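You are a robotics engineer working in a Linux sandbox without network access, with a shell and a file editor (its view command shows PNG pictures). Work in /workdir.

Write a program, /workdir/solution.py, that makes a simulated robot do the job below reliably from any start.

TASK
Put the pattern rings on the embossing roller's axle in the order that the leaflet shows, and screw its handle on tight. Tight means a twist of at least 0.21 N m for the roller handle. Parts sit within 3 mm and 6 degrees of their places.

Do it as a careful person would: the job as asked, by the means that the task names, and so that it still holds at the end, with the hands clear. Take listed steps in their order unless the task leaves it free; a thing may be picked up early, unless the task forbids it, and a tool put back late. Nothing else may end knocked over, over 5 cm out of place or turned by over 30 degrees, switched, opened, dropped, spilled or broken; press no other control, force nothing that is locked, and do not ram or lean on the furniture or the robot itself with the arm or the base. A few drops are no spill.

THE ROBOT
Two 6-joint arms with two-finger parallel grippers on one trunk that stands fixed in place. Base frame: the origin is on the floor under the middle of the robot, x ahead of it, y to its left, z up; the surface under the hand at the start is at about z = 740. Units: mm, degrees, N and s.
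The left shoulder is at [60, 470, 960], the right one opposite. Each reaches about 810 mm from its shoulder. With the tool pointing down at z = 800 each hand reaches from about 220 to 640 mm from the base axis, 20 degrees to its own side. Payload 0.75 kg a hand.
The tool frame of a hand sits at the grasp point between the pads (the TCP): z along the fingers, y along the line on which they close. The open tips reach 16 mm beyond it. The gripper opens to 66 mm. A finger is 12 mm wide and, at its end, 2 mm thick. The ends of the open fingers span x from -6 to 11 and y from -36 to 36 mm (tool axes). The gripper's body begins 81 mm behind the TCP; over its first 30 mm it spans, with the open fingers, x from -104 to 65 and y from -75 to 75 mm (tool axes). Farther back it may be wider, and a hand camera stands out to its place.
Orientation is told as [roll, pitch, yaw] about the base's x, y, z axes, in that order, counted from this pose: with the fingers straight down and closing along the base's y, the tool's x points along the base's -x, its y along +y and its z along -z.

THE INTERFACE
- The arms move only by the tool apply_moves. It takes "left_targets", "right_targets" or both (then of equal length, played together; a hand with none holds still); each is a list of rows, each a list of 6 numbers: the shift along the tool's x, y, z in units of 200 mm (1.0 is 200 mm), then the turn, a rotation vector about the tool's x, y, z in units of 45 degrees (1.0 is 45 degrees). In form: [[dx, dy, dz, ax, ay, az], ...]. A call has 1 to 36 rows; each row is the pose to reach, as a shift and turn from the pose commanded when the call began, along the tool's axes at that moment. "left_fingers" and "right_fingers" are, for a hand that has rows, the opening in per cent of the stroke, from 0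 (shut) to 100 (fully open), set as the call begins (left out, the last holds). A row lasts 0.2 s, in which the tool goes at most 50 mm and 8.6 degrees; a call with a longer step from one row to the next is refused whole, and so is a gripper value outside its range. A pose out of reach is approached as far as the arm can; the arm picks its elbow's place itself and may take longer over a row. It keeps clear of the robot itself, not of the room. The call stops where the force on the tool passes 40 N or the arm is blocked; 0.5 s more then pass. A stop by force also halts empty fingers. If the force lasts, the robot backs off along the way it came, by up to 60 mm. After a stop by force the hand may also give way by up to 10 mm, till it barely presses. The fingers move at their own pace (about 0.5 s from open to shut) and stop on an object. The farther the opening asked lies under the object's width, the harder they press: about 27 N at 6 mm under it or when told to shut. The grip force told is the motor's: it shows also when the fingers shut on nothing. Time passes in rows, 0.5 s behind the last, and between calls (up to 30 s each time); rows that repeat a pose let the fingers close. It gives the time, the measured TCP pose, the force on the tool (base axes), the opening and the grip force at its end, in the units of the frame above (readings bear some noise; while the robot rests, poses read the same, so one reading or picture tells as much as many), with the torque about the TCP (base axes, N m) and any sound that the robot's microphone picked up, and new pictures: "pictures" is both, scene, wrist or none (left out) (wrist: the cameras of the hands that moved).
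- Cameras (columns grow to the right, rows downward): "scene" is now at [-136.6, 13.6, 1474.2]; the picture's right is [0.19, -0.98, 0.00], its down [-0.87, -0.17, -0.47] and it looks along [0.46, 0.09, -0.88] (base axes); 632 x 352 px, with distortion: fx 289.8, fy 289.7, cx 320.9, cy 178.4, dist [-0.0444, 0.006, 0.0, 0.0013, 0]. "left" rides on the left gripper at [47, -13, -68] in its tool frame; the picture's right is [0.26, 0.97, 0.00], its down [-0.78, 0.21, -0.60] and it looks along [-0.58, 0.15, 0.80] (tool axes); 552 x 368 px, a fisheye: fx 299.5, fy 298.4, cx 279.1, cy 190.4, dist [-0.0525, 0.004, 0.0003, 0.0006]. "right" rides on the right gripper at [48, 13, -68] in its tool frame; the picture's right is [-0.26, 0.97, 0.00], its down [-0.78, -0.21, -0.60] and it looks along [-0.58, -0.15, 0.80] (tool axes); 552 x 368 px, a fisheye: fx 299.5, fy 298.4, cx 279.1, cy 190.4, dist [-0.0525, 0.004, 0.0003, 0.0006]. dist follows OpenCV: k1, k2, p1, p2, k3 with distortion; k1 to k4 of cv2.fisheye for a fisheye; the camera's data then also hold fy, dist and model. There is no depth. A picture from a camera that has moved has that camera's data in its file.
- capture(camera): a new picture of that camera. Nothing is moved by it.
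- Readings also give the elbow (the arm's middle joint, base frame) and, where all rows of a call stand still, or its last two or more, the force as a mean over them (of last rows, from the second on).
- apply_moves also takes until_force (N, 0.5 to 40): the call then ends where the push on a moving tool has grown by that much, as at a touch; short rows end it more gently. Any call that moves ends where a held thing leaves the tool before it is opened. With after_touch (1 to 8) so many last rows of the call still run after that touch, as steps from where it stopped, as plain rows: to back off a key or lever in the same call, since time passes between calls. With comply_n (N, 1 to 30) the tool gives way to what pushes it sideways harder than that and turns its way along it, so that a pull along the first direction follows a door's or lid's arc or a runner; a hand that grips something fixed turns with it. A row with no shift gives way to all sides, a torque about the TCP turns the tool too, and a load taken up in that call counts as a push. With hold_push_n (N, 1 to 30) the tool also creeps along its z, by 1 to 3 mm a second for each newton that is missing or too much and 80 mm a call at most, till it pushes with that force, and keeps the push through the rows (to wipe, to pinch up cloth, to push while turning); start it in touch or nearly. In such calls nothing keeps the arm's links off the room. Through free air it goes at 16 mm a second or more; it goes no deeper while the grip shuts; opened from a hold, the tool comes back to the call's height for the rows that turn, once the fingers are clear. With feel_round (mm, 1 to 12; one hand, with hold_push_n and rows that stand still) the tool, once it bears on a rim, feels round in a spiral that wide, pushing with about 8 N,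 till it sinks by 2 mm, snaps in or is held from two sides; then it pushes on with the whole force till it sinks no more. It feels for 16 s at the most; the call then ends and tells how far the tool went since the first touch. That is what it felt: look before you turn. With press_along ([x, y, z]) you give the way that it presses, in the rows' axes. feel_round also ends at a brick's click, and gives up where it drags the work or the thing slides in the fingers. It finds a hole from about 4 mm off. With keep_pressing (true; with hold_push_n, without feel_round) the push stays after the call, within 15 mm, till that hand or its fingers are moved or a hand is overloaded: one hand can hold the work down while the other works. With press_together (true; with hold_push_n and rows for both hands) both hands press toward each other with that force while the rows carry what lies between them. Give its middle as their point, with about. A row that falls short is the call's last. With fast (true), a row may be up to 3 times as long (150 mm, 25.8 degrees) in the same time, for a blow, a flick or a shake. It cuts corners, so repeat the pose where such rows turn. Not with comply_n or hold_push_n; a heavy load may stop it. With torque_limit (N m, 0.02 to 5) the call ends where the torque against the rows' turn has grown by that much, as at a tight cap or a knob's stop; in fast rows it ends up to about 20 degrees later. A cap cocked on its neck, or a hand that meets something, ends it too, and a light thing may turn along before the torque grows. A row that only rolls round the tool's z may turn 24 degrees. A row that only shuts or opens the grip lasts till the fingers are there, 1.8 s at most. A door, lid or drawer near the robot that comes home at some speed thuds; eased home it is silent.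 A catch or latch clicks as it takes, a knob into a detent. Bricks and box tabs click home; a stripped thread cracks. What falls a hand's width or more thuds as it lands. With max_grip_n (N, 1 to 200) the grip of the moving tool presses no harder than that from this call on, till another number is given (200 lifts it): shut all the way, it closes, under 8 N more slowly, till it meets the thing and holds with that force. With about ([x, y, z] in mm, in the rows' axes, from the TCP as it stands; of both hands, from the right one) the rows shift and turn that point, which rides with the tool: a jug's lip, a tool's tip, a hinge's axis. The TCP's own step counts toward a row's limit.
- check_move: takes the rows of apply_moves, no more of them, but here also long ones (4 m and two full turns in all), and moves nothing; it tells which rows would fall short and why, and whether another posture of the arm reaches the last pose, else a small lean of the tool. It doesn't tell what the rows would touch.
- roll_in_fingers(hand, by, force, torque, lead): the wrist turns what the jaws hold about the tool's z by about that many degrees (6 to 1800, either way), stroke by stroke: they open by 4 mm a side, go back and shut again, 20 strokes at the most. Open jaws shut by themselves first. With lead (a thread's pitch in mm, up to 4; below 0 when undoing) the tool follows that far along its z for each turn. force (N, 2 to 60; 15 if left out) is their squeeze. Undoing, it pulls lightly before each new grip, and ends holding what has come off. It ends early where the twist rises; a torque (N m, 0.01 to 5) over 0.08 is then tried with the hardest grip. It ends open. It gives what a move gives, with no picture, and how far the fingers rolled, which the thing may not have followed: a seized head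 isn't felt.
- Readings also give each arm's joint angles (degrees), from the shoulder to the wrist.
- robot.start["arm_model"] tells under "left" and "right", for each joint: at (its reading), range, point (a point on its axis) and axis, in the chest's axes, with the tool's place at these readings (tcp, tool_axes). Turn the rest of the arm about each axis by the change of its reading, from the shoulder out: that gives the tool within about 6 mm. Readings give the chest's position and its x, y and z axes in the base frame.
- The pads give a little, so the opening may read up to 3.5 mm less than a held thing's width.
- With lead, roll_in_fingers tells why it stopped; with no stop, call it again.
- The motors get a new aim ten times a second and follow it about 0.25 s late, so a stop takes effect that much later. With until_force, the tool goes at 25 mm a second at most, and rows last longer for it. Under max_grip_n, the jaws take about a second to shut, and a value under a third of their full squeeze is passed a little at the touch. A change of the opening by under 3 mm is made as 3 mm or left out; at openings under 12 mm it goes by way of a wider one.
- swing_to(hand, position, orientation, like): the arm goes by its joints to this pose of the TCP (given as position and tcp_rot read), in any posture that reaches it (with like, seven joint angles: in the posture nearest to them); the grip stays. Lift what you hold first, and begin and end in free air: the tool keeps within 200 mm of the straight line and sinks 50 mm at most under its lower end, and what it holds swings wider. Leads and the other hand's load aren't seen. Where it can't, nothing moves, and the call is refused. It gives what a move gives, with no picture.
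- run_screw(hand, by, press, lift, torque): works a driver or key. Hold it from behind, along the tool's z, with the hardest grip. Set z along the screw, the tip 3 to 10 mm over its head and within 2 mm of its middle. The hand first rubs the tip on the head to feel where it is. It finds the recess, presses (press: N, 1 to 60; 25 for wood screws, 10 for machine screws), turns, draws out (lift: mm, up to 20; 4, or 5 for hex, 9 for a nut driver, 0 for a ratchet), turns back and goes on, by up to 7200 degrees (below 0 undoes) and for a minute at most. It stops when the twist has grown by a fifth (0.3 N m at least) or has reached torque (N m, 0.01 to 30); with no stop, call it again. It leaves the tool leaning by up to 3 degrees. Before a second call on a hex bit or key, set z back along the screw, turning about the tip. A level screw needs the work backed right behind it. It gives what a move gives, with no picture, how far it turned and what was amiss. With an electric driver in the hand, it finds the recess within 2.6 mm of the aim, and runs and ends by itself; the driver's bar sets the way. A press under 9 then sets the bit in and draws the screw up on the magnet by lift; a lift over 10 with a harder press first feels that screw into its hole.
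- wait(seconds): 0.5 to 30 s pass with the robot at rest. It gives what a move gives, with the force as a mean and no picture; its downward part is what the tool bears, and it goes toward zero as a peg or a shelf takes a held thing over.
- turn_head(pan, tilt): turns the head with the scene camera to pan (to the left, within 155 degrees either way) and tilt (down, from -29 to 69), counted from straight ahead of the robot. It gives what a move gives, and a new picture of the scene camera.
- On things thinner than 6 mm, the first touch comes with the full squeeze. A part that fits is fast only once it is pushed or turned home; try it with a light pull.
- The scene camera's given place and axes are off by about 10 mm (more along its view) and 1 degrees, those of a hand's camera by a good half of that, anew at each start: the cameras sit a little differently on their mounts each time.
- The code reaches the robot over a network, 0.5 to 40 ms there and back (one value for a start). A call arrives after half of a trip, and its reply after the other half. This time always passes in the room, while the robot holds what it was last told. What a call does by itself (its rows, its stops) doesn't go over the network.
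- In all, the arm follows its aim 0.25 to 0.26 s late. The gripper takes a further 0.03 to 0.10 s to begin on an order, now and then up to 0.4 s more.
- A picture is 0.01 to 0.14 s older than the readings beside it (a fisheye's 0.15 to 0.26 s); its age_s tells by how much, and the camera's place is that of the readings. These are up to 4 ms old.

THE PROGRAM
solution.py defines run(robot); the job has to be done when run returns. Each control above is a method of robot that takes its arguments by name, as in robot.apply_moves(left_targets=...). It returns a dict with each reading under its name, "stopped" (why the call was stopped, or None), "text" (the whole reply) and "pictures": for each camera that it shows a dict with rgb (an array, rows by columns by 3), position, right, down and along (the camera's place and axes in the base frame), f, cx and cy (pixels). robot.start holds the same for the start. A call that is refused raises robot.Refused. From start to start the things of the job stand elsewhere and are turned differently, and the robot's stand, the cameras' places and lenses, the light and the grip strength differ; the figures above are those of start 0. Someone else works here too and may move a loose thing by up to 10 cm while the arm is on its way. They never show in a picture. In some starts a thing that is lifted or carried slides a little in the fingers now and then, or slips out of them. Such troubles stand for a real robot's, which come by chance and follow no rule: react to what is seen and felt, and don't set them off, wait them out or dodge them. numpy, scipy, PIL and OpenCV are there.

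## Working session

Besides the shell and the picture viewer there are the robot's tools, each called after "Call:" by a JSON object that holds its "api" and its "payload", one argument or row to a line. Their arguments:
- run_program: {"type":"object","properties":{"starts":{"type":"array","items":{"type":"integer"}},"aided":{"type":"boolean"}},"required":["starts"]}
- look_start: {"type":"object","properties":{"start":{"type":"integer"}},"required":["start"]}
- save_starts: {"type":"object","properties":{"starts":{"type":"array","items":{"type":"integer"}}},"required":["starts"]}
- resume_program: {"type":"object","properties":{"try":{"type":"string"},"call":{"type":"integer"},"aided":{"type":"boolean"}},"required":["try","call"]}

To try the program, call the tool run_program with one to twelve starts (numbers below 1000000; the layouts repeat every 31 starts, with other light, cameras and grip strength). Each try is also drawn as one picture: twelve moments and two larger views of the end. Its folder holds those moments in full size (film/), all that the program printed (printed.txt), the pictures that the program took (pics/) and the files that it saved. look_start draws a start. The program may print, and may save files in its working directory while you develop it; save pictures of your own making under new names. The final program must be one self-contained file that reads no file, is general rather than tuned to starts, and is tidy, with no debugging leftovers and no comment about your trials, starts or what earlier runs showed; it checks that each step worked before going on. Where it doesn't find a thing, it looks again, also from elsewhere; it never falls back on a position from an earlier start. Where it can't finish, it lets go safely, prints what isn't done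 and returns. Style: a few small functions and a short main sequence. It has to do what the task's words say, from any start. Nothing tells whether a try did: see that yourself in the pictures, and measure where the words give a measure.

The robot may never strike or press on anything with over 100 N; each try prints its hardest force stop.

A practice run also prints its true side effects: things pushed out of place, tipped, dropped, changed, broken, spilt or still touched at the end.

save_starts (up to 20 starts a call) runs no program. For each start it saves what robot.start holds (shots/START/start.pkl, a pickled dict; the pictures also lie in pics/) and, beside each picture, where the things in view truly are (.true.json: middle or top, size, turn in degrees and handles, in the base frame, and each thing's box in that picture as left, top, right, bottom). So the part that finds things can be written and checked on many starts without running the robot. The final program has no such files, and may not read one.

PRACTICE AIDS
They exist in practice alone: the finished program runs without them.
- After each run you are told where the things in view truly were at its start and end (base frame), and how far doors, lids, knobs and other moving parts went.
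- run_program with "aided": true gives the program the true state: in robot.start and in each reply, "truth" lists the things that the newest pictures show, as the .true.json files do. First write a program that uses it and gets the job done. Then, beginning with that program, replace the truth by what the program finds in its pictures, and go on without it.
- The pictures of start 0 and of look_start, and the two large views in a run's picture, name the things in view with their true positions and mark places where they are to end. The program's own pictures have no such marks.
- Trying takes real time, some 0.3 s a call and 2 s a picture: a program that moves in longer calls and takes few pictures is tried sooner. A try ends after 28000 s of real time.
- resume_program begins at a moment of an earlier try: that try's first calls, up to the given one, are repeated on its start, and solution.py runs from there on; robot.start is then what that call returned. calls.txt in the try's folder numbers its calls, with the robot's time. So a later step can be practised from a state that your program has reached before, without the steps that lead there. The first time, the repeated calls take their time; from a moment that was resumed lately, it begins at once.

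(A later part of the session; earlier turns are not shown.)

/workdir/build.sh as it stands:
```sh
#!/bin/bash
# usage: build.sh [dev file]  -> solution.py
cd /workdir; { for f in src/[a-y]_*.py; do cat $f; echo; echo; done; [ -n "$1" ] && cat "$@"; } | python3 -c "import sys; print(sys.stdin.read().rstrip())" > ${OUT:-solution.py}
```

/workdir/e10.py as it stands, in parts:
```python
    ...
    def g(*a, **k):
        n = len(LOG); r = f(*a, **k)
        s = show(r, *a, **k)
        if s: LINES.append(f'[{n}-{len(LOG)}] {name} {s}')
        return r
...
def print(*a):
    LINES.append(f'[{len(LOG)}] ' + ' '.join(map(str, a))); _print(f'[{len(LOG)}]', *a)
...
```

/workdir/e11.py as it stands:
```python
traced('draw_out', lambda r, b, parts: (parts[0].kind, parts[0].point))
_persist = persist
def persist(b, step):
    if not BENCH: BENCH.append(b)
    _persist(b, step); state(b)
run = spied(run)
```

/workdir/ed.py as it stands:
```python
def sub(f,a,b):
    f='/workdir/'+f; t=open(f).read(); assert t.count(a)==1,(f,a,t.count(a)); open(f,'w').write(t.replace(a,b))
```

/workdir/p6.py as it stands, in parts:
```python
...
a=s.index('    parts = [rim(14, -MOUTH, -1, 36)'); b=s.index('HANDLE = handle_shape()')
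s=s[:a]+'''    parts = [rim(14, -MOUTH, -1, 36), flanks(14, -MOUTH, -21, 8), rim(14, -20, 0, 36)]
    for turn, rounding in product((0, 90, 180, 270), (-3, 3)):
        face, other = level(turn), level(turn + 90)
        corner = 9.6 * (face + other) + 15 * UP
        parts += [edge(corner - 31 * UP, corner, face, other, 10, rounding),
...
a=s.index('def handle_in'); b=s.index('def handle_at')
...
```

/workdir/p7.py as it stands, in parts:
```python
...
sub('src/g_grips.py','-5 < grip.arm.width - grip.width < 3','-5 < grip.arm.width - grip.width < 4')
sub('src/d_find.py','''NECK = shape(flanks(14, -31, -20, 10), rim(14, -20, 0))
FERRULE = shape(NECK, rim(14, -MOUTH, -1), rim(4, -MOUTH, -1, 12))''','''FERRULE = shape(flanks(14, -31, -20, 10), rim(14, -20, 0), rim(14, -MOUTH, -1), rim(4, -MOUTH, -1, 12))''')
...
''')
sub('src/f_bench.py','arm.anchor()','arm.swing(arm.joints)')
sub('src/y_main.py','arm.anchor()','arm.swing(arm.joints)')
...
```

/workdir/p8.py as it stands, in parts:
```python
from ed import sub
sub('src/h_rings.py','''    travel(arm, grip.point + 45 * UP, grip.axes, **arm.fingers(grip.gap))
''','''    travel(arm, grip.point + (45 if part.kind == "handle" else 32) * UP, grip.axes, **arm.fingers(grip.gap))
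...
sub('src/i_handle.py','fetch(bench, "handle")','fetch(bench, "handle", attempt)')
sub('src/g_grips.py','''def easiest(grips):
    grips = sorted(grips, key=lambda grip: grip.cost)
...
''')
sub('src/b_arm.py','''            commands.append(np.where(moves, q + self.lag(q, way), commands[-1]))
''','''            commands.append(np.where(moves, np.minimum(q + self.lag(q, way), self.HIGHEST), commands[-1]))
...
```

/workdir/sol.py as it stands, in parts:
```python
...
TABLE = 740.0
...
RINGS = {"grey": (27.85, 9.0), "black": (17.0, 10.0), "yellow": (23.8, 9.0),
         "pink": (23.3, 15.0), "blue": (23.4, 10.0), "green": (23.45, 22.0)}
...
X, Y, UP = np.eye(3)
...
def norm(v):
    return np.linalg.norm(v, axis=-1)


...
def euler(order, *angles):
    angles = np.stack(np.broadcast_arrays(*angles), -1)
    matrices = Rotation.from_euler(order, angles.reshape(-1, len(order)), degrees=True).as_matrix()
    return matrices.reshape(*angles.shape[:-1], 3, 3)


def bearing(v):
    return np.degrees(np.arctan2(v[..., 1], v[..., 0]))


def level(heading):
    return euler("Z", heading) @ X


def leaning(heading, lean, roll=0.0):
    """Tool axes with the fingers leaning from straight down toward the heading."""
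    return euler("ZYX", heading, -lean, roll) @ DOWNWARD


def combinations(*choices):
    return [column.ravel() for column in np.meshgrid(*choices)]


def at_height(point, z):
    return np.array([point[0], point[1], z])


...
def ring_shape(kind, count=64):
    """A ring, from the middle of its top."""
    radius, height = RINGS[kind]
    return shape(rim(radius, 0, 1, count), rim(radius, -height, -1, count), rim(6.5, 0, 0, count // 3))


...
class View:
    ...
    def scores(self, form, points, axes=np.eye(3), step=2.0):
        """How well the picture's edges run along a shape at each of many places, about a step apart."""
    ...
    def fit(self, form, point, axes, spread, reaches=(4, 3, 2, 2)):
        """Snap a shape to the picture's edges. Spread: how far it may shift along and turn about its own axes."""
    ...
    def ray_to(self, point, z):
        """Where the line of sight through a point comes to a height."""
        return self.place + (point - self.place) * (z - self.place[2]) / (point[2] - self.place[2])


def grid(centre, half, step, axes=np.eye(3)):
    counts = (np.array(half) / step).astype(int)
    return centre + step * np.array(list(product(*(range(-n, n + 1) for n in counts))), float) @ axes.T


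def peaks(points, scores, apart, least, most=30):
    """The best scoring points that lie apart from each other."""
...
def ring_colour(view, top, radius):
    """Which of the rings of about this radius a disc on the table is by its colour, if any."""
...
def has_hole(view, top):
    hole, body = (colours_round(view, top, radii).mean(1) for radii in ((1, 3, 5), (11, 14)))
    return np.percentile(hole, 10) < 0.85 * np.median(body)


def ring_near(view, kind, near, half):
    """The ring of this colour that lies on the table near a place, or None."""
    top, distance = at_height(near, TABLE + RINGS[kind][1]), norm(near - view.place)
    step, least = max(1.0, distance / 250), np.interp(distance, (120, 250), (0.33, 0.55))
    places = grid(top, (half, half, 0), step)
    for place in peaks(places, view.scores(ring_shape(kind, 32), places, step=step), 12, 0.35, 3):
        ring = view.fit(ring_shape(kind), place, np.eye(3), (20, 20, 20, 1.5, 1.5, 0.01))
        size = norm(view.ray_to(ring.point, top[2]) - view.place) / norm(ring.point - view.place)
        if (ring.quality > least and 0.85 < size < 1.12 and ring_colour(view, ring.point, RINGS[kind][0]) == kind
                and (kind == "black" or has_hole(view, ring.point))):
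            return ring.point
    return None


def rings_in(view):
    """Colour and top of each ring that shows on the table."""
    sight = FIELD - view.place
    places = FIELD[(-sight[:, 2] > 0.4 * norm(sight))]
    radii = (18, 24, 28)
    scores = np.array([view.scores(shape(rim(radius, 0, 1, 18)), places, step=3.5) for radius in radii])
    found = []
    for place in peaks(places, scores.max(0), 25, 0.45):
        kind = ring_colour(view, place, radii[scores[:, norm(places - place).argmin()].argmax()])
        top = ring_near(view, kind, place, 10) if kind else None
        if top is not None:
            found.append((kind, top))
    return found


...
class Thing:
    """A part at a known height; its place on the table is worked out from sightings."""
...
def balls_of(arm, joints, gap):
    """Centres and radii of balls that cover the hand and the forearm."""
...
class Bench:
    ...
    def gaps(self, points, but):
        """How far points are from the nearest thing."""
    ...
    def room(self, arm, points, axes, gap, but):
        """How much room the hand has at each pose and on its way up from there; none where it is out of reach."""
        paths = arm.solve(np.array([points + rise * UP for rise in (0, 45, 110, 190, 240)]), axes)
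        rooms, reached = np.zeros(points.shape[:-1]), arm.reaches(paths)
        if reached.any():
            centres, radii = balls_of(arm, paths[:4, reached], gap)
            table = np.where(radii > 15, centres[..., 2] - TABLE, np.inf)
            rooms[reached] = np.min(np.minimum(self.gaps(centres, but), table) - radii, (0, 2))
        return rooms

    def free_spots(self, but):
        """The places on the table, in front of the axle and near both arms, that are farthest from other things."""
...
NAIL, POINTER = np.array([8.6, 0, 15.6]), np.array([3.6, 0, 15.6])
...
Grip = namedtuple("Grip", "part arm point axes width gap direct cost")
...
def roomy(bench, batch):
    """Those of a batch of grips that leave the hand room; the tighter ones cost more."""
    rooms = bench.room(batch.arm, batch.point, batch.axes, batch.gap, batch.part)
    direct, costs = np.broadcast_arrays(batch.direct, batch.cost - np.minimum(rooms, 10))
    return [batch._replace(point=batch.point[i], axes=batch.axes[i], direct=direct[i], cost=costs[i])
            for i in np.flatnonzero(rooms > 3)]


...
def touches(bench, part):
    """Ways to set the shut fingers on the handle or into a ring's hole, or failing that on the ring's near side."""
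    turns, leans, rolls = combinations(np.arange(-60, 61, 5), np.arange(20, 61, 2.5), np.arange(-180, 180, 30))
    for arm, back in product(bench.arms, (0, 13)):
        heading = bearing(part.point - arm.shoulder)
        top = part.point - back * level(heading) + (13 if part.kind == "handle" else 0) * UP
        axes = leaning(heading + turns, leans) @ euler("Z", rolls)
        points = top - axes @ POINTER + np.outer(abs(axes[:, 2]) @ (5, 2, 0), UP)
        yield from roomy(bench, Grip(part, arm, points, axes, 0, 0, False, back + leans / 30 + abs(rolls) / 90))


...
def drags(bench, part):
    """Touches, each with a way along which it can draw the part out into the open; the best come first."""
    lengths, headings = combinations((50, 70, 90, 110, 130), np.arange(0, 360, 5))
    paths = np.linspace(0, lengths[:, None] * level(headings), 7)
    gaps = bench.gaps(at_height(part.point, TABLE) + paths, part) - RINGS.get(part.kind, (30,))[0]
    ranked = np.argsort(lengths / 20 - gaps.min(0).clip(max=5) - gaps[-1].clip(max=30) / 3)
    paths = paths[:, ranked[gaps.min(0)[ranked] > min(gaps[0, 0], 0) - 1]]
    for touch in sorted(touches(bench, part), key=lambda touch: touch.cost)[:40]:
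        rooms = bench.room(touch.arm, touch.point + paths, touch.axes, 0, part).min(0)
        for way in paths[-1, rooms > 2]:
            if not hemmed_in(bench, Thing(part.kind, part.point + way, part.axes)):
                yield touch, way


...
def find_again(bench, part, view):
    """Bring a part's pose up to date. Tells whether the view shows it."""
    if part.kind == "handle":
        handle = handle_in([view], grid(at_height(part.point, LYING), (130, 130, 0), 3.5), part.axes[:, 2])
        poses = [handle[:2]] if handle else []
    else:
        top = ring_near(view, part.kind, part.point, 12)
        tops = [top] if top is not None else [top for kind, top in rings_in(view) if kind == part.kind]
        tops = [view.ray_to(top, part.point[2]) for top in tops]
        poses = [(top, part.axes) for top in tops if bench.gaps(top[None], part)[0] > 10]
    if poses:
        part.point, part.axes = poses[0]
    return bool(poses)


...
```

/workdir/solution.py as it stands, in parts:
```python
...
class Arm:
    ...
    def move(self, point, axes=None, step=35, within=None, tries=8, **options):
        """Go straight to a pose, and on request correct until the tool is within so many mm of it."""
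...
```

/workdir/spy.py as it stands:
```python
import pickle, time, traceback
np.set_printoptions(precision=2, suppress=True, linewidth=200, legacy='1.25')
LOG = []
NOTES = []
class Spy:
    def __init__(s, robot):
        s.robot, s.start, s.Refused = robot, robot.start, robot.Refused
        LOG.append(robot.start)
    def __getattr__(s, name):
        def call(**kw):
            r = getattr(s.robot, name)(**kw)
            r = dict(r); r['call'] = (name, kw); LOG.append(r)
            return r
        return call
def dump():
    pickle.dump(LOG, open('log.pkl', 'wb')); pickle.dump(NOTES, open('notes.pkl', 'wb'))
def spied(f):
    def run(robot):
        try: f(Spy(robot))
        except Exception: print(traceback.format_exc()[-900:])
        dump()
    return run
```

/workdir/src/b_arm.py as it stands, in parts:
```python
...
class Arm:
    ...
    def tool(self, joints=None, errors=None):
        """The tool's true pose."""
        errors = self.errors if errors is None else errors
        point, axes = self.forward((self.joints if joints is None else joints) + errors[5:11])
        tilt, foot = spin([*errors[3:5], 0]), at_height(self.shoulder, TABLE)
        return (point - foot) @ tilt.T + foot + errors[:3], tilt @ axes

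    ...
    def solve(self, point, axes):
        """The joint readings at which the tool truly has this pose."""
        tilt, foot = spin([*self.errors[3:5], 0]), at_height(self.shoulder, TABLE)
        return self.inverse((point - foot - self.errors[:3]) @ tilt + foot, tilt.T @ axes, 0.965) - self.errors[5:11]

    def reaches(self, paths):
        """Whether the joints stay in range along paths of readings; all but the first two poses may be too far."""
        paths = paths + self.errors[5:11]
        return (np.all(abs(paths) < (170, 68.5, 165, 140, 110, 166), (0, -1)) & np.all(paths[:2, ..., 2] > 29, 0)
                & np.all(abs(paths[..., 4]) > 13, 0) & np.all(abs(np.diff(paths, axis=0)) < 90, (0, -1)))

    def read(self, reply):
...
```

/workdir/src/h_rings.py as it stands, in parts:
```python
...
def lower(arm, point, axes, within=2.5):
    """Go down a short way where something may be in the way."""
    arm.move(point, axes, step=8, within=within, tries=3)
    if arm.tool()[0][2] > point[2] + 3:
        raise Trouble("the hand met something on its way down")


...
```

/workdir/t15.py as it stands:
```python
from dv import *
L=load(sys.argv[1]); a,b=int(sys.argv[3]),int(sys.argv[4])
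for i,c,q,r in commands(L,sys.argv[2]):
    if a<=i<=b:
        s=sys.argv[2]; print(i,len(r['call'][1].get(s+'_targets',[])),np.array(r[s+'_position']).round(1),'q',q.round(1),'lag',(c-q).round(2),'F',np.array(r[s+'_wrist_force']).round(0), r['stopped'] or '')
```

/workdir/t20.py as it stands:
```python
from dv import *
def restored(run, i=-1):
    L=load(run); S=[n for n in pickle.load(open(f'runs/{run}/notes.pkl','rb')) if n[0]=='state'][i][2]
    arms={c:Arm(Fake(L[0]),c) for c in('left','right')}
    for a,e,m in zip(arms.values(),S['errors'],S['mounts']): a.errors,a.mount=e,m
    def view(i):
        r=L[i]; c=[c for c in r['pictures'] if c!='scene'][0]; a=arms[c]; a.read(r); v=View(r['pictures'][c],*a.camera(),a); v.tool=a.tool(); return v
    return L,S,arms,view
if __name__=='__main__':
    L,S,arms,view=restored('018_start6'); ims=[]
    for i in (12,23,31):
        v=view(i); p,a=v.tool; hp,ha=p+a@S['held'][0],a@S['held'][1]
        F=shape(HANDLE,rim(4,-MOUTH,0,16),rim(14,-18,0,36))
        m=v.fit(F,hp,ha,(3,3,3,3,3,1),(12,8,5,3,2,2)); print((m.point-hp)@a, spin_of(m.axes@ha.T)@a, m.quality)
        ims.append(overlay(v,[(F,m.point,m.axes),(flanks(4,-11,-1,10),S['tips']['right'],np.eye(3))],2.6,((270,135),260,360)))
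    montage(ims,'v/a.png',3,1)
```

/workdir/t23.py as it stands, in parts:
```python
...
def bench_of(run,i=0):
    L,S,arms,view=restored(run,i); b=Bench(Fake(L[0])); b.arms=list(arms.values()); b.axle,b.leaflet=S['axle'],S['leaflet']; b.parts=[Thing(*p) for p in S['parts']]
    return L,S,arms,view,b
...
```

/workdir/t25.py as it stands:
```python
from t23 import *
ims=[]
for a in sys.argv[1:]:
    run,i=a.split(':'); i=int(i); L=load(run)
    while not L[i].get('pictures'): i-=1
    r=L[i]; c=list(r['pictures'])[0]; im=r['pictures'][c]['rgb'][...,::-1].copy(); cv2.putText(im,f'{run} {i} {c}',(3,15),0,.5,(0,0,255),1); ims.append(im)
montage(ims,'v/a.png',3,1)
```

```bash
cd /workdir; cat > p9.py <<'E'
from ed import sub
sub('src/b_arm.py','''        paths = paths + self.errors[5:11]
        return (np.all(abs(paths) < (170, 68.5, 165, 140, 110, 166), (0, -1)) & np.all(paths[:2, ..., 2] > 29, 0)
                & np.all(abs(paths[..., 4]) > 13, 0) & np.all(abs(np.diff(paths, axis=0)) < 90, (0, -1)))
''','''        elbow, wrist = (paths[..., joint] + self.errors[5 + joint] for joint in (2, 4))
        return (np.all(abs(paths) < (170, 70, 165, 140, 110, 166), (0, -1)) & np.all(elbow[:2] > 29, 0)
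                & np.all(abs(wrist) > 13, 0) & np.all(abs(np.diff(paths, axis=0)) < 90, (0, -1)))
''')
sub('src/f_bench.py','''        return rooms

''','''        return np.minimum(rooms, 5 * (70.8 - paths[0, ..., 1]))

''')
sub('src/f_bench.py','''"""How much room the hand has at each pose and on its way up from there; none where it is out of reach."""''','''"""How much room the hand has at each pose and on its way up from there, before things or the end of its reach."""''')
sub('src/g_grips.py','''    """Ways to set the shut fingers on the handle or into a ring's hole, or failing that on the ring's near side."""
    turns, leans, rolls = combinations(np.arange(-60, 61, 5), np.arange(20, 61, 2.5), np.arange(-180, 180, 30))
    for arm, back in product(bench.arms, (0, 13)):
        heading = bearing(part.point - arm.shoulder)
        top = part.point - back * level(heading) + (13 if part.kind == "handle" else 0) * UP
        axes = leaning(heading + turns, leans) @ euler("Z", rolls)
        points = top - axes @ POINTER + np.outer(abs(axes[:, 2]) @ (5, 2, 0), UP)
        yield from roomy(bench, Grip(part, arm, points, axes, 0, 0, False, back + leans / 30 + abs(rolls) / 90))
''','''    """Ways to set the shut fingers on the handle or into a ring's hole."""
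    turns, leans, rolls = combinations(np.arange(-60, 61, 3), np.arange(20, 66, 2.5), np.arange(-180, 180, 30))
    top = part.point + (13 if part.kind == "handle" else 0) * UP
    for arm in bench.arms:
        axes = leaning(bearing(top - arm.shoulder) + turns, leans) @ euler("Z", rolls)
        points = top - axes @ POINTER + np.outer(abs(axes[:, 2]) @ (5, 2, 0), UP)
        yield from roomy(bench, Grip(part, arm, points, axes, 0, 0, False, leans / 30 + abs(rolls) / 90))
''')
E
python3 p9.py; OUT=sol.py ./build.sh; cat > t41.py <<'E'
from t23 import *
for run in ('027_start33','028_start33','031_start64'):
    L,S,arms,view,b=bench_of(run,0)
    part=min(b.parts,key=lambda p:norm(p.point[:2]-(612,33))); print(run,part.point,b.axle,[a.shoulder for a in b.arms])
    for d in (-2,0,2,4,6):
        p=Thing(part.kind,part.point+d*level(42)); b2=copy(b); b2.parts=[x for x in b.parts if x is not part]+[p]
        T=sorted(touches(b2,p),key=lambda t:t.cost)
        if T: t=T[0]; print(d,len(T),round(t.cost,1),round(bearing(t.axes[:,2])),round(np.degrees(np.arccos(-t.axes[2,2]))),t.arm.solve(t.point,t.axes).round(1), next(drags(b2,p),(0,None))[1])
        else: print(d,0)
E
python3 t41.py
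```

```text
027_start33 [612.95  28.97 749.  ] [540.   57.5 942. ] [array([ 60.1, 470.1, 959.8]), array([  60.1, -469.9,  959.8])]
-2 19 -3.0 42 52 [42.4 69.8 44.1 -0.6 14.1 31.5] [ 12.94 -48.3    0.  ]
0 0
2 1 -2.1 -71 58 [ 28.6  68.3  50.5  71.3  36.7 -66.5] None
4 5 -3.6 -71 58 [ 28.5  68.4  50.3  71.1  36.8 -66.3] [ 6.1  69.73  0.  ]
6 7 -4.4 -71 58 [ 28.3  68.5  50.1  71.   36.8 -66.1] [12.16 68.94  0.  ]
028_start33 [612.29  29.32 749.  ] [540.   57.5 942. ] [array([ 60.1, 470.1, 959.8]), array([  60.1, -469.9,  959.8])]
-2 27 -3.2 42 53 [42.4 69.7 44.3 -0.5 14.  31.3] [ 12.94 -48.3    0.  ]
0 3 -2.0 -75 58 [ 28.1  69.9  47.   68.8  40.5 -65.5] None
2 2 -2.1 -71 58 [ 28.6  68.2  50.7  71.5  36.8 -66.8] [23.94 65.78  0.  ]
4 5 -3.2 -71 58 [ 28.4  68.3  50.5  71.4  36.8 -66.7] [ 6.1  69.73  0.  ]
6 7 -4.0 -71 58 [ 28.3  68.4  50.3  71.3  36.8 -66.5] [ 6.1  69.73  0.  ]
031_start64 [613.08  32.18 749.  ] [540.  60. 942.] [array([ 60.1, 470. , 960.2]), array([  60.1, -470. ,  960.2])]
-2 34 -3.7 51 55 [ 40.1  69.6  46.   43.3  14.2 -79.4] [ 12.94 -48.3    0.  ]
0 6 -2.5 -74 58 [ 28.1  69.9  47.2  68.9  40.3 -65.1] None
2 5 -2.5 -71 58 [ 28.6  68.1  50.9  71.7  36.6 -66.5] [18.12 67.61  0.  ]
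4 7 -3.5 -71 57 [ 28.5  68.2  50.7  71.6  36.7 -66.3] [18.12 67.61  0.  ]
6 8 -4.4 -71 58 [ 28.3  68.3  50.5  71.4  36.7 -66.1] [ 6.1  69.73  0.  ]
```

```bash
cd /workdir; cat > t42.py <<'E'
from t23 import *
L,S,arms,view,b=bench_of('031_start64',0)
part=min(b.parts,key=lambda p:norm(p.point[:2]-(612,33))); a=arms['left']; a.bent=1; print(b.leaflet)
for top in (part.point,np.array([612,33,749.])):
  for head in (-62,-65,-68,-71,-74):
    best=[]
    for lean in np.arange(45,66,2.5):
        for roll in np.arange(-180,180,15):
            ax=leaning(head,lean)@euler('Z',roll); p=top-ax@POINTER+abs(ax[2])@(5,2,0)*UP
            paths=a.solve(np.array([p+r*UP for r in (0,45,110,190,240)]),ax)
            if not a.reaches(paths): continue
            C,R=balls_of(a,paths[:4],0); g=np.minimum(b.gaps(C,part),np.where(R>15,C[...,2]-TABLE,np.inf))-R
            k=np.unravel_index(g.argmin(),g.shape); tp,ta=a.tool(paths[k[0]])
            best.append((round(g.min(),1),lean,roll,paths[0,1].round(1),k[0],((C[k]-tp)@ta).round().tolist(),(C[k]-b.axle).round().tolist()))
    print(head,sorted(best)[-2:])
E
python3 t42.py
```

```text
[680.  50. 740.]
-62 [(-3.2, 45.0, -165, 64.7, 2, [17.0, 57.0, -98.0], [-17.0, 17.0, -0.0]), (-3.2, 50.0, 15, 63.9, 0, [-84.0, -0.0, -122.0], [29.0, 7.0, -36.0])]
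-65 [(-2.4, 50.0, 15, 65.0, 0, [-0.0, -18.0, -58.0], [32.0, 16.0, -142.0]), (-2.1, 47.5, 15, 65.4, 1, [-17.0, -57.0, -98.0], [-16.0, 19.0, -64.0])]
-68 [(0.3, 47.5, 15, 66.7, 1, [-17.0, -57.0, -98.0], [-13.0, 24.0, -64.0]), (0.6, 60.0, -30, 66.5, 0, [17.0, 57.0, -98.0], [68.0, 98.0, -166.0])]
-71 [(1.8, 60.0, -30, 68.0, 0, [-0.0, -18.0, -58.0], [41.0, 22.0, -141.0]), (2.6, 57.5, -30, 67.8, 1, [-17.0, -57.0, -98.0], [13.0, 27.0, -43.0])]
-74 [(3.6, 55.0, -30, 69.6, 0, [-17.0, -57.0, -98.0], [17.0, 25.0, -86.0]), (5.5, 57.5, -30, 69.6, 0, [-0.0, -18.0, -58.0], [45.0, 22.0, -139.0])]
-62 [(-2.9, 45.0, -165, 64.4, 0, [0.0, 18.0, -58.0], [30.0, 16.0, -143.0]), (-2.5, 47.5, 15, 64.0, 0, [-17.0, -57.0, -98.0], [-19.0, 16.0, -109.0])]
-65 [(-2.5, 50.0, 15, 64.6, 0, [-0.0, -18.0, -58.0], [31.0, 17.0, -142.0]), (-0.8, 47.5, 15, 65.1, 1, [-17.0, -57.0, -98.0], [-17.0, 20.0, -64.0])]
-68 [(-0.3, 60.0, -30, 66.2, 0, [17.0, 57.0, -98.0], [67.0, 99.0, -166.0]), (0.1, 47.5, 15, 66.4, 0, [-0.0, -18.0, -58.0], [34.0, 17.0, -140.0])]
-71 [(1.2, 60.0, -30, 67.7, 0, [0.0, -18.0, -58.0], [40.0, 23.0, -141.0]), (2.8, 57.5, -30, 67.5, 0, [-17.0, -57.0, -98.0], [12.0, 27.0, -88.0])]
-74 [(3.7, 55.0, -30, 69.2, 0, [-17.0, -57.0, -98.0], [16.0, 26.0, -86.0]), (4.9, 57.5, -30, 69.2, 0, [0.0, -18.0, -58.0], [43.0, 23.0, -139.0])]
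```

```bash
cd /workdir; python3 - <<'E'
from ed import sub
sub('src/g_grips.py','combinations(np.arange(-60, 61, 3), np.arange(20, 66, 2.5), np.arange(-180, 180, 30))','combinations(np.arange(-60, 61, 2), np.arange(20, 63, 2.5), np.arange(-120, 121, 10))')
sub('src/g_grips.py','rooms > 2]','rooms > 1]')
E
OUT=sol.py ./build.sh; sed -i 's/(-2,0,2,4,6)/(-3,-2,-1,0,1,2)/; s/next(drags(b2,p),(0,None))\[1\]/[(d[0].arm.side,d[0].arm.solve(d[0].point,d[0].axes)[1].round(1),d[1].round()) for d in [next(drags(b2,p),None)] if d]/' t41.py; time python3 t41.py
```

```text
027_start33 [612.95  28.97 749.  ] [540.   57.5 942. ] [array([ 60.1, 470.1, 959.8]), array([  60.1, -469.9,  959.8])]
-3 127 -4.4 40 53 [42.9 69.5 44.8 -9.5 13.9 51.7] [('right', 69.7, array([ 13., -48.,   0.]))]
-2 72 -3.0 42 52 [42.4 69.8 44.1 -0.6 14.1 31.5] [('right', 69.8, array([ 30., -63.,   0.]))]
-1 5 -1.3 46 53 [  41.7   69.9   44.8   16.    13.9 -137.6] [('left', 69.4, array([30., 63.,  0.]))]
0 3 -1.8 -69 40 [  32.4   69.5   39.    32.4   42.8 -156.6] [('left', 69.5, array([30., 63.,  0.]))]
1 6 -2.6 -73 58 [ 28.5  68.8  49.3  70.4  38.  -66. ] [('left', 69.5, array([30., 63.,  0.]))]
2 8 -3.3 -72 58 [ 28.4  68.9  49.2  70.3  38.  -66. ] [('left', 69.6, array([30., 63.,  0.]))]
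028_start33 [612.29  29.32 749.  ] [540.   57.5 942. ] [array([ 60.1, 470.1, 959.8]), array([  60.1, -469.9,  959.8])]
-3 152 -4.6 44 53 [41.8 69.4 44.9  8.8 13.9 30.7] [('right', 69.6, array([ 17., -47.,   0.]))]
-2 99 -3.5 50 55 [ 40.1  69.7  45.7  40.3  13.7 -34.7] [('right', 69.7, array([ 30., -63.,   0.]))]
-1 22 -2.5 50 55 [ 40.3  69.9  45.3  39.3  13.7 -63.6] [('right', 69.9, array([ 30., -63.,   0.]))]
0 6 -2.0 -75 58 [ 28.1  69.9  47.   68.8  40.5 -65.5] [('left', 69.3, array([30., 63.,  0.]))]
1 6 -2.5 -73 58 [ 28.4  68.7  49.6  70.6  38.  -66.4] [('left', 69.3, array([30., 63.,  0.]))]
2 7 -2.9 -72 58 [ 28.4  68.8  49.5  70.6  38.  -66.3] [('left', 69.4, array([30., 63.,  0.]))]
031_start64 [613.08  32.18 749.  ] [540.  60. 942.] [array([ 60.1, 470. , 960.2]), array([  60.1, -470. ,  960.2])]
-3 165 -5.1 44 53 [41.8 69.3 45.1  8.7 13.8 29.6] [('right', 69.5, array([ 13., -48.,   0.]))]
-2 119 -3.9 42 53 [42.4 69.6 44.6 -0.4 13.8 40. ] [('right', 69.8, array([ 13., -48.,   0.]))]
-1 60 -2.8 50 55 [ 40.2  69.9  45.4  39.5  13.7 -55. ] [('right', 69.9, array([ 30., -63.,   0.]))]
0 8 -2.5 -74 58 [ 28.1  69.9  47.2  68.9  40.3 -65.1] [('left', 69.2, array([30., 63.,  0.]))]
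1 10 -2.9 -72 58 [ 28.5  68.6  49.8  70.8  37.8 -66. ] [('left', 69.2, array([30., 63.,  0.]))]
2 15 -3.2 -72 58 [ 28.4  68.7  49.7  70.7  37.9 -66. ] [('left', 69.3, array([30., 63.,  0.]))]
real	0m56.542s
user	0m51.144s
sys	0m5.253s
```

```bash
cd /workdir; cat > p10.py <<'E'
from ed import sub
sub('src/d_find.py','''def ring_near(view, kind, near, half):
    """The ring of this colour that lies on the table near a place, or None."""
    top, distance = at_height(near, TABLE + RINGS[kind][1]), norm(near - view.place)
    step, least = max(1.0, distance / 250), np.interp(distance, (120, 250), (0.33, 0.55))
    places = grid(top, (half, half, 0), step)
    for place in peaks(places, view.scores(ring_shape(kind, 32), places, step=step), 12, 0.35, 3):
        ring = view.fit(ring_shape(kind), place, np.eye(3), (20, 20, 20, 1.5, 1.5, 0.01))
        size = norm(view.ray_to(ring.point, top[2]) - view.place) / norm(ring.point - view.place)
        if (ring.quality > least and 0.85 < size < 1.12 and ring_colour(view, ring.point, RINGS[kind][0]) == kind
                and (kind == "black" or has_hole(view, ring.point))):
            return ring.point
    return None
''','''def rings_near(view, kind, near, half):
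    """The tops of the rings of this colour that lie on the table within so many mm of a place."""
    step = max(1.0, norm(near - view.place) / 250, half / 70)
    places = grid(at_height(near, TABLE + RINGS[kind][1]), (half, half, 0), step)
    for place in peaks(places, view.scores(ring_shape(kind, 32), places, step=step), 12, 0.35, 3 + half // 20):
        ring = view.fit(ring_shape(kind), place, np.eye(3), (20, 20, 20, 1.5, 1.5, 0.01))
        distance = norm(ring.point - view.place)
        if (ring.quality > np.interp(distance, (120, 250), (0.33, 0.55))
                and 0.85 < norm(view.ray_to(ring.point, place[2]) - view.place) / distance < 1.12
                and ring_colour(view, ring.point, RINGS[kind][0]) == kind
                and (kind == "black" or has_hole(view, ring.point))):
            yield ring.point
''')
sub('src/d_find.py','top = ring_near(view, kind, place, 10) if kind else None','top = next(rings_near(view, kind, place, 10), None) if kind else None')
sub('src/h_rings.py','''        poses = [handle[:2]] if handle else []
    else:
        top = ring_near(view, part.kind, part.point, 12)
        tops = [top] if top is not None else [top for kind, top in rings_in(view) if kind == part.kind]
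        tops = [view.ray_to(top, part.point[2]) for top in tops]
        poses = [(top, part.axes) for top in tops if bench.gaps(top[None], part)[0] > 10]
    if poses:
        part.point, part.axes = poses[0]
    return bool(poses)
''','''        pose = handle and handle[:2]
    else:
        tops = (view.ray_to(top, part.point[2]) for half in (12, 110)
                for top in rings_near(view, part.kind, part.point, half))
        pose = next(((top, part.axes) for top in tops if bench.gaps(top[None], part)[0] > 10), None)
    if pose:
        part.point, part.axes = pose
    return bool(pose)
''')
E
python3 p10.py; OUT=sol.py ./build.sh; cat > t43.py <<'E'
from t23 import *
import time
L,S,arms,view,b=bench_of('031_start64',0)
part=min(b.parts,key=lambda p:norm(p.point[:2]-(612,33)))
for i in (39,259,272,285,337,350,363,418,432):
    v=view(i); part.point=np.array([610,-19,749.]); t=time.time(); print(i,find_again(b,part,v),part.point.round(1),round(time.time()-t,1))
E
python3 t43.py; python3 t15.py 031_start89 right 316 324|cut -c1-170;  python3 t15.py 031_start89 right 367 377|cut -c1-170; python3 t25.py 031_start89:320 031_start89:363 031_start89:366 031_start89:372 031_start89:415 031_start89:39
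```

```text
39 True [612.8  30.5 749. ] 0.4
259 True [612.4  30.  749. ] 0.5
272 True [613.   29.8 749. ] 0.5
285 True [613.   29.4 749. ] 0.4
337 True [613.2  29.6 749. ] 0.4
350 True [612.7  29.2 749. ] 0.4
363 True [613.1  28.8 749. ] 0.4
418 True [613.6  28.  749. ] 0.4
432 True [613.6  28.6 749. ] 0.4
316 3 [409.4 -72.8 999.6] q [48.9 12.7 91.9 -1.  40.5 -0.1] lag [-0.26 -2.2  -0.28  0.24 -0.33 -0.36] F [ 0.  2. -4.] 
317 21 [ 496.3 -120.1  988.4] q [ 38.9  49.7  25.   -0.6 104.7  80.5] lag [-0.31 -1.13  0.56  0.29 -0.5   0.13] F [2. 3. 2.] 
318 9 [521.9 -99.8 805.2] q [38.9 62.1 36.1 -0.5 81.4 80.7] lag [-0.2  -0.37 -0.92  0.17 -0.28 -0.05] F [-9. -7.  1.] 
319 1 [522.  -99.8 805.2] q [38.9 62.  36.3 -0.5 81.1 80.6] lag [-0.19 -0.26 -1.15  0.15 -0.07 -0.04] F [-9. -6.  2.] 
320 2 [522.5 -99.4 779.8] q [38.9 64.  37.2 -0.5 78.1 80.7] lag [-0.19 -0.38 -0.24  0.14  0.13 -0.06] F [1. 0. 2.] 
321 5 [ 521.4 -100.2  757.9] q [38.9 66.1 37.1 -0.5 76.5 80.7] lag [-0.19 -0.56  0.01  0.12 -0.26 -0.08] F [-1. -0.  2.] 
322 1 [ 521.3 -100.3  757.6] q [38.9 66.1 37.3 -0.5 76.5 80.7] lag [-0.19 -0.53 -0.11  0.12 -0.17 -0.07] F [-10.  -8.   4.] 
323 4 [523.2 -98.7 805.6] q [38.8 62.7 34.8 -0.4 82.  80.6] lag [0. 0. 0. 0. 0. 0.] F [-9. -8. -0.] stopped in row 4 (right hand): the held thing left the tool; the comma
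368 8 [ 538.1 -139.5 1000.5] q [ 32.6  33.7  54.    6.2  73.4 -22.7] lag [-0.11 -0.4  -0.94 -0.01  0.2   0.35] F [-7. -5. -3.] 
369 8 [ 515.1 -148.5  991.3] q [ 35.4  49.2  25.3  -0.5 105.    8.7] lag [ 0.19 -0.88  0.05  0.06 -0.25  0.15] F [-9. -6. -3.] 
370 9 [ 534.9 -131.5  805.3] q [35.6 58.5 43.2 -0.5 77.7  9. ] lag [ 0.   -1.05  0.52  0.07 -0.86 -0.13] F [-6. -4.  2.] 
371 1 [ 534.9 -131.4  805.2] q [35.7 58.5 43.1 -0.5 77.7  9. ] lag [-0.   -1.08  0.56  0.07 -0.87 -0.13] F [-6. -4.  2.] 
372 2 [ 533.8 -132.8  780.2] q [35.6 59.8 45.4 -0.5 74.   9.6] lag [-0.27 -0.66  0.07  0.1  -0.14 -0.03] F [ 0. -0.  3.] 
373 5 [ 533.6 -133.5  759.6] q [35.6 61.9 45.3 -0.6 72.3  9.6] lag [-0.27 -0.54 -0.63  0.15 -0.35 -0.04] F [-8. -5.  2.] 
374 2 [ 532.8 -134.8  756.1] q [35.5 62.2 45.5 -0.6 72.2  9.6] lag [-0.22 -0.68 -0.02  0.19 -0.29 -0.05] F [6. 4. 7.] 
375 2 [ 535.5 -132.3  761.3] q [35.5 61.9 45.1 -0.3 72.1  9.2] lag [-0.18 -2.35 -0.52 -0.09 -0.16  0.03] F [ 8.  7. -4.] 
```

View /workdir/v/a.png

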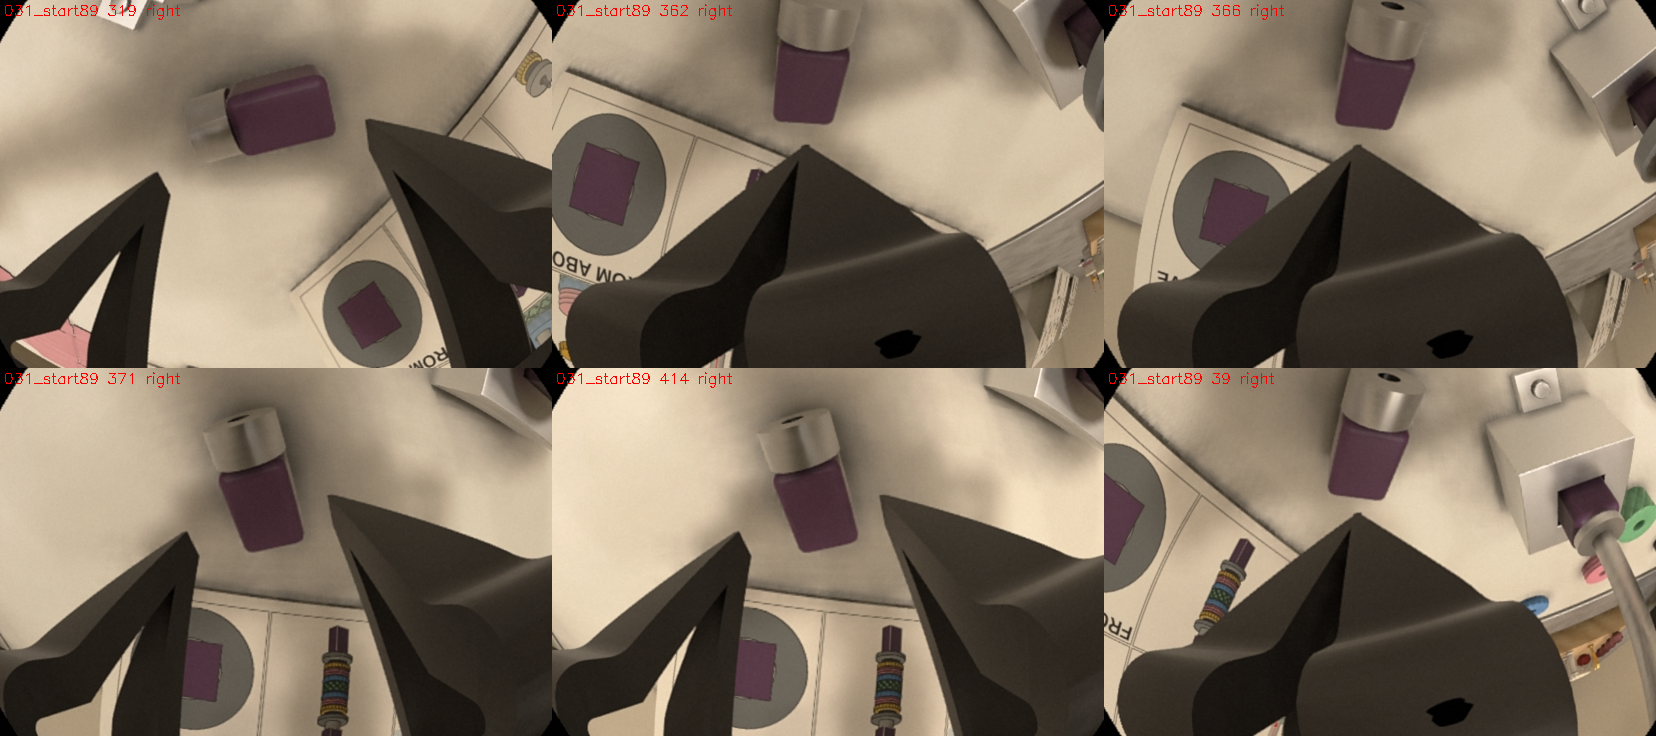

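```bash
cd /workdir; python3 - <<'E'
from ed import sub
sub('src/h_rings.py','''    arm.move(point, axes, step=8, within=within, tries=3)
    if arm.tool()[0][2] > point[2] + 3:''','''    arm.move(point, axes, step=8, within=within, tries=5)
    if arm.tool()[0][2] > point[2] + 4.5:''')
E
./build.sh spy.py e10.py e11.py; python3 -m pyflakes solution.py 2>/dev/null | head
```

```text
(no output)
```

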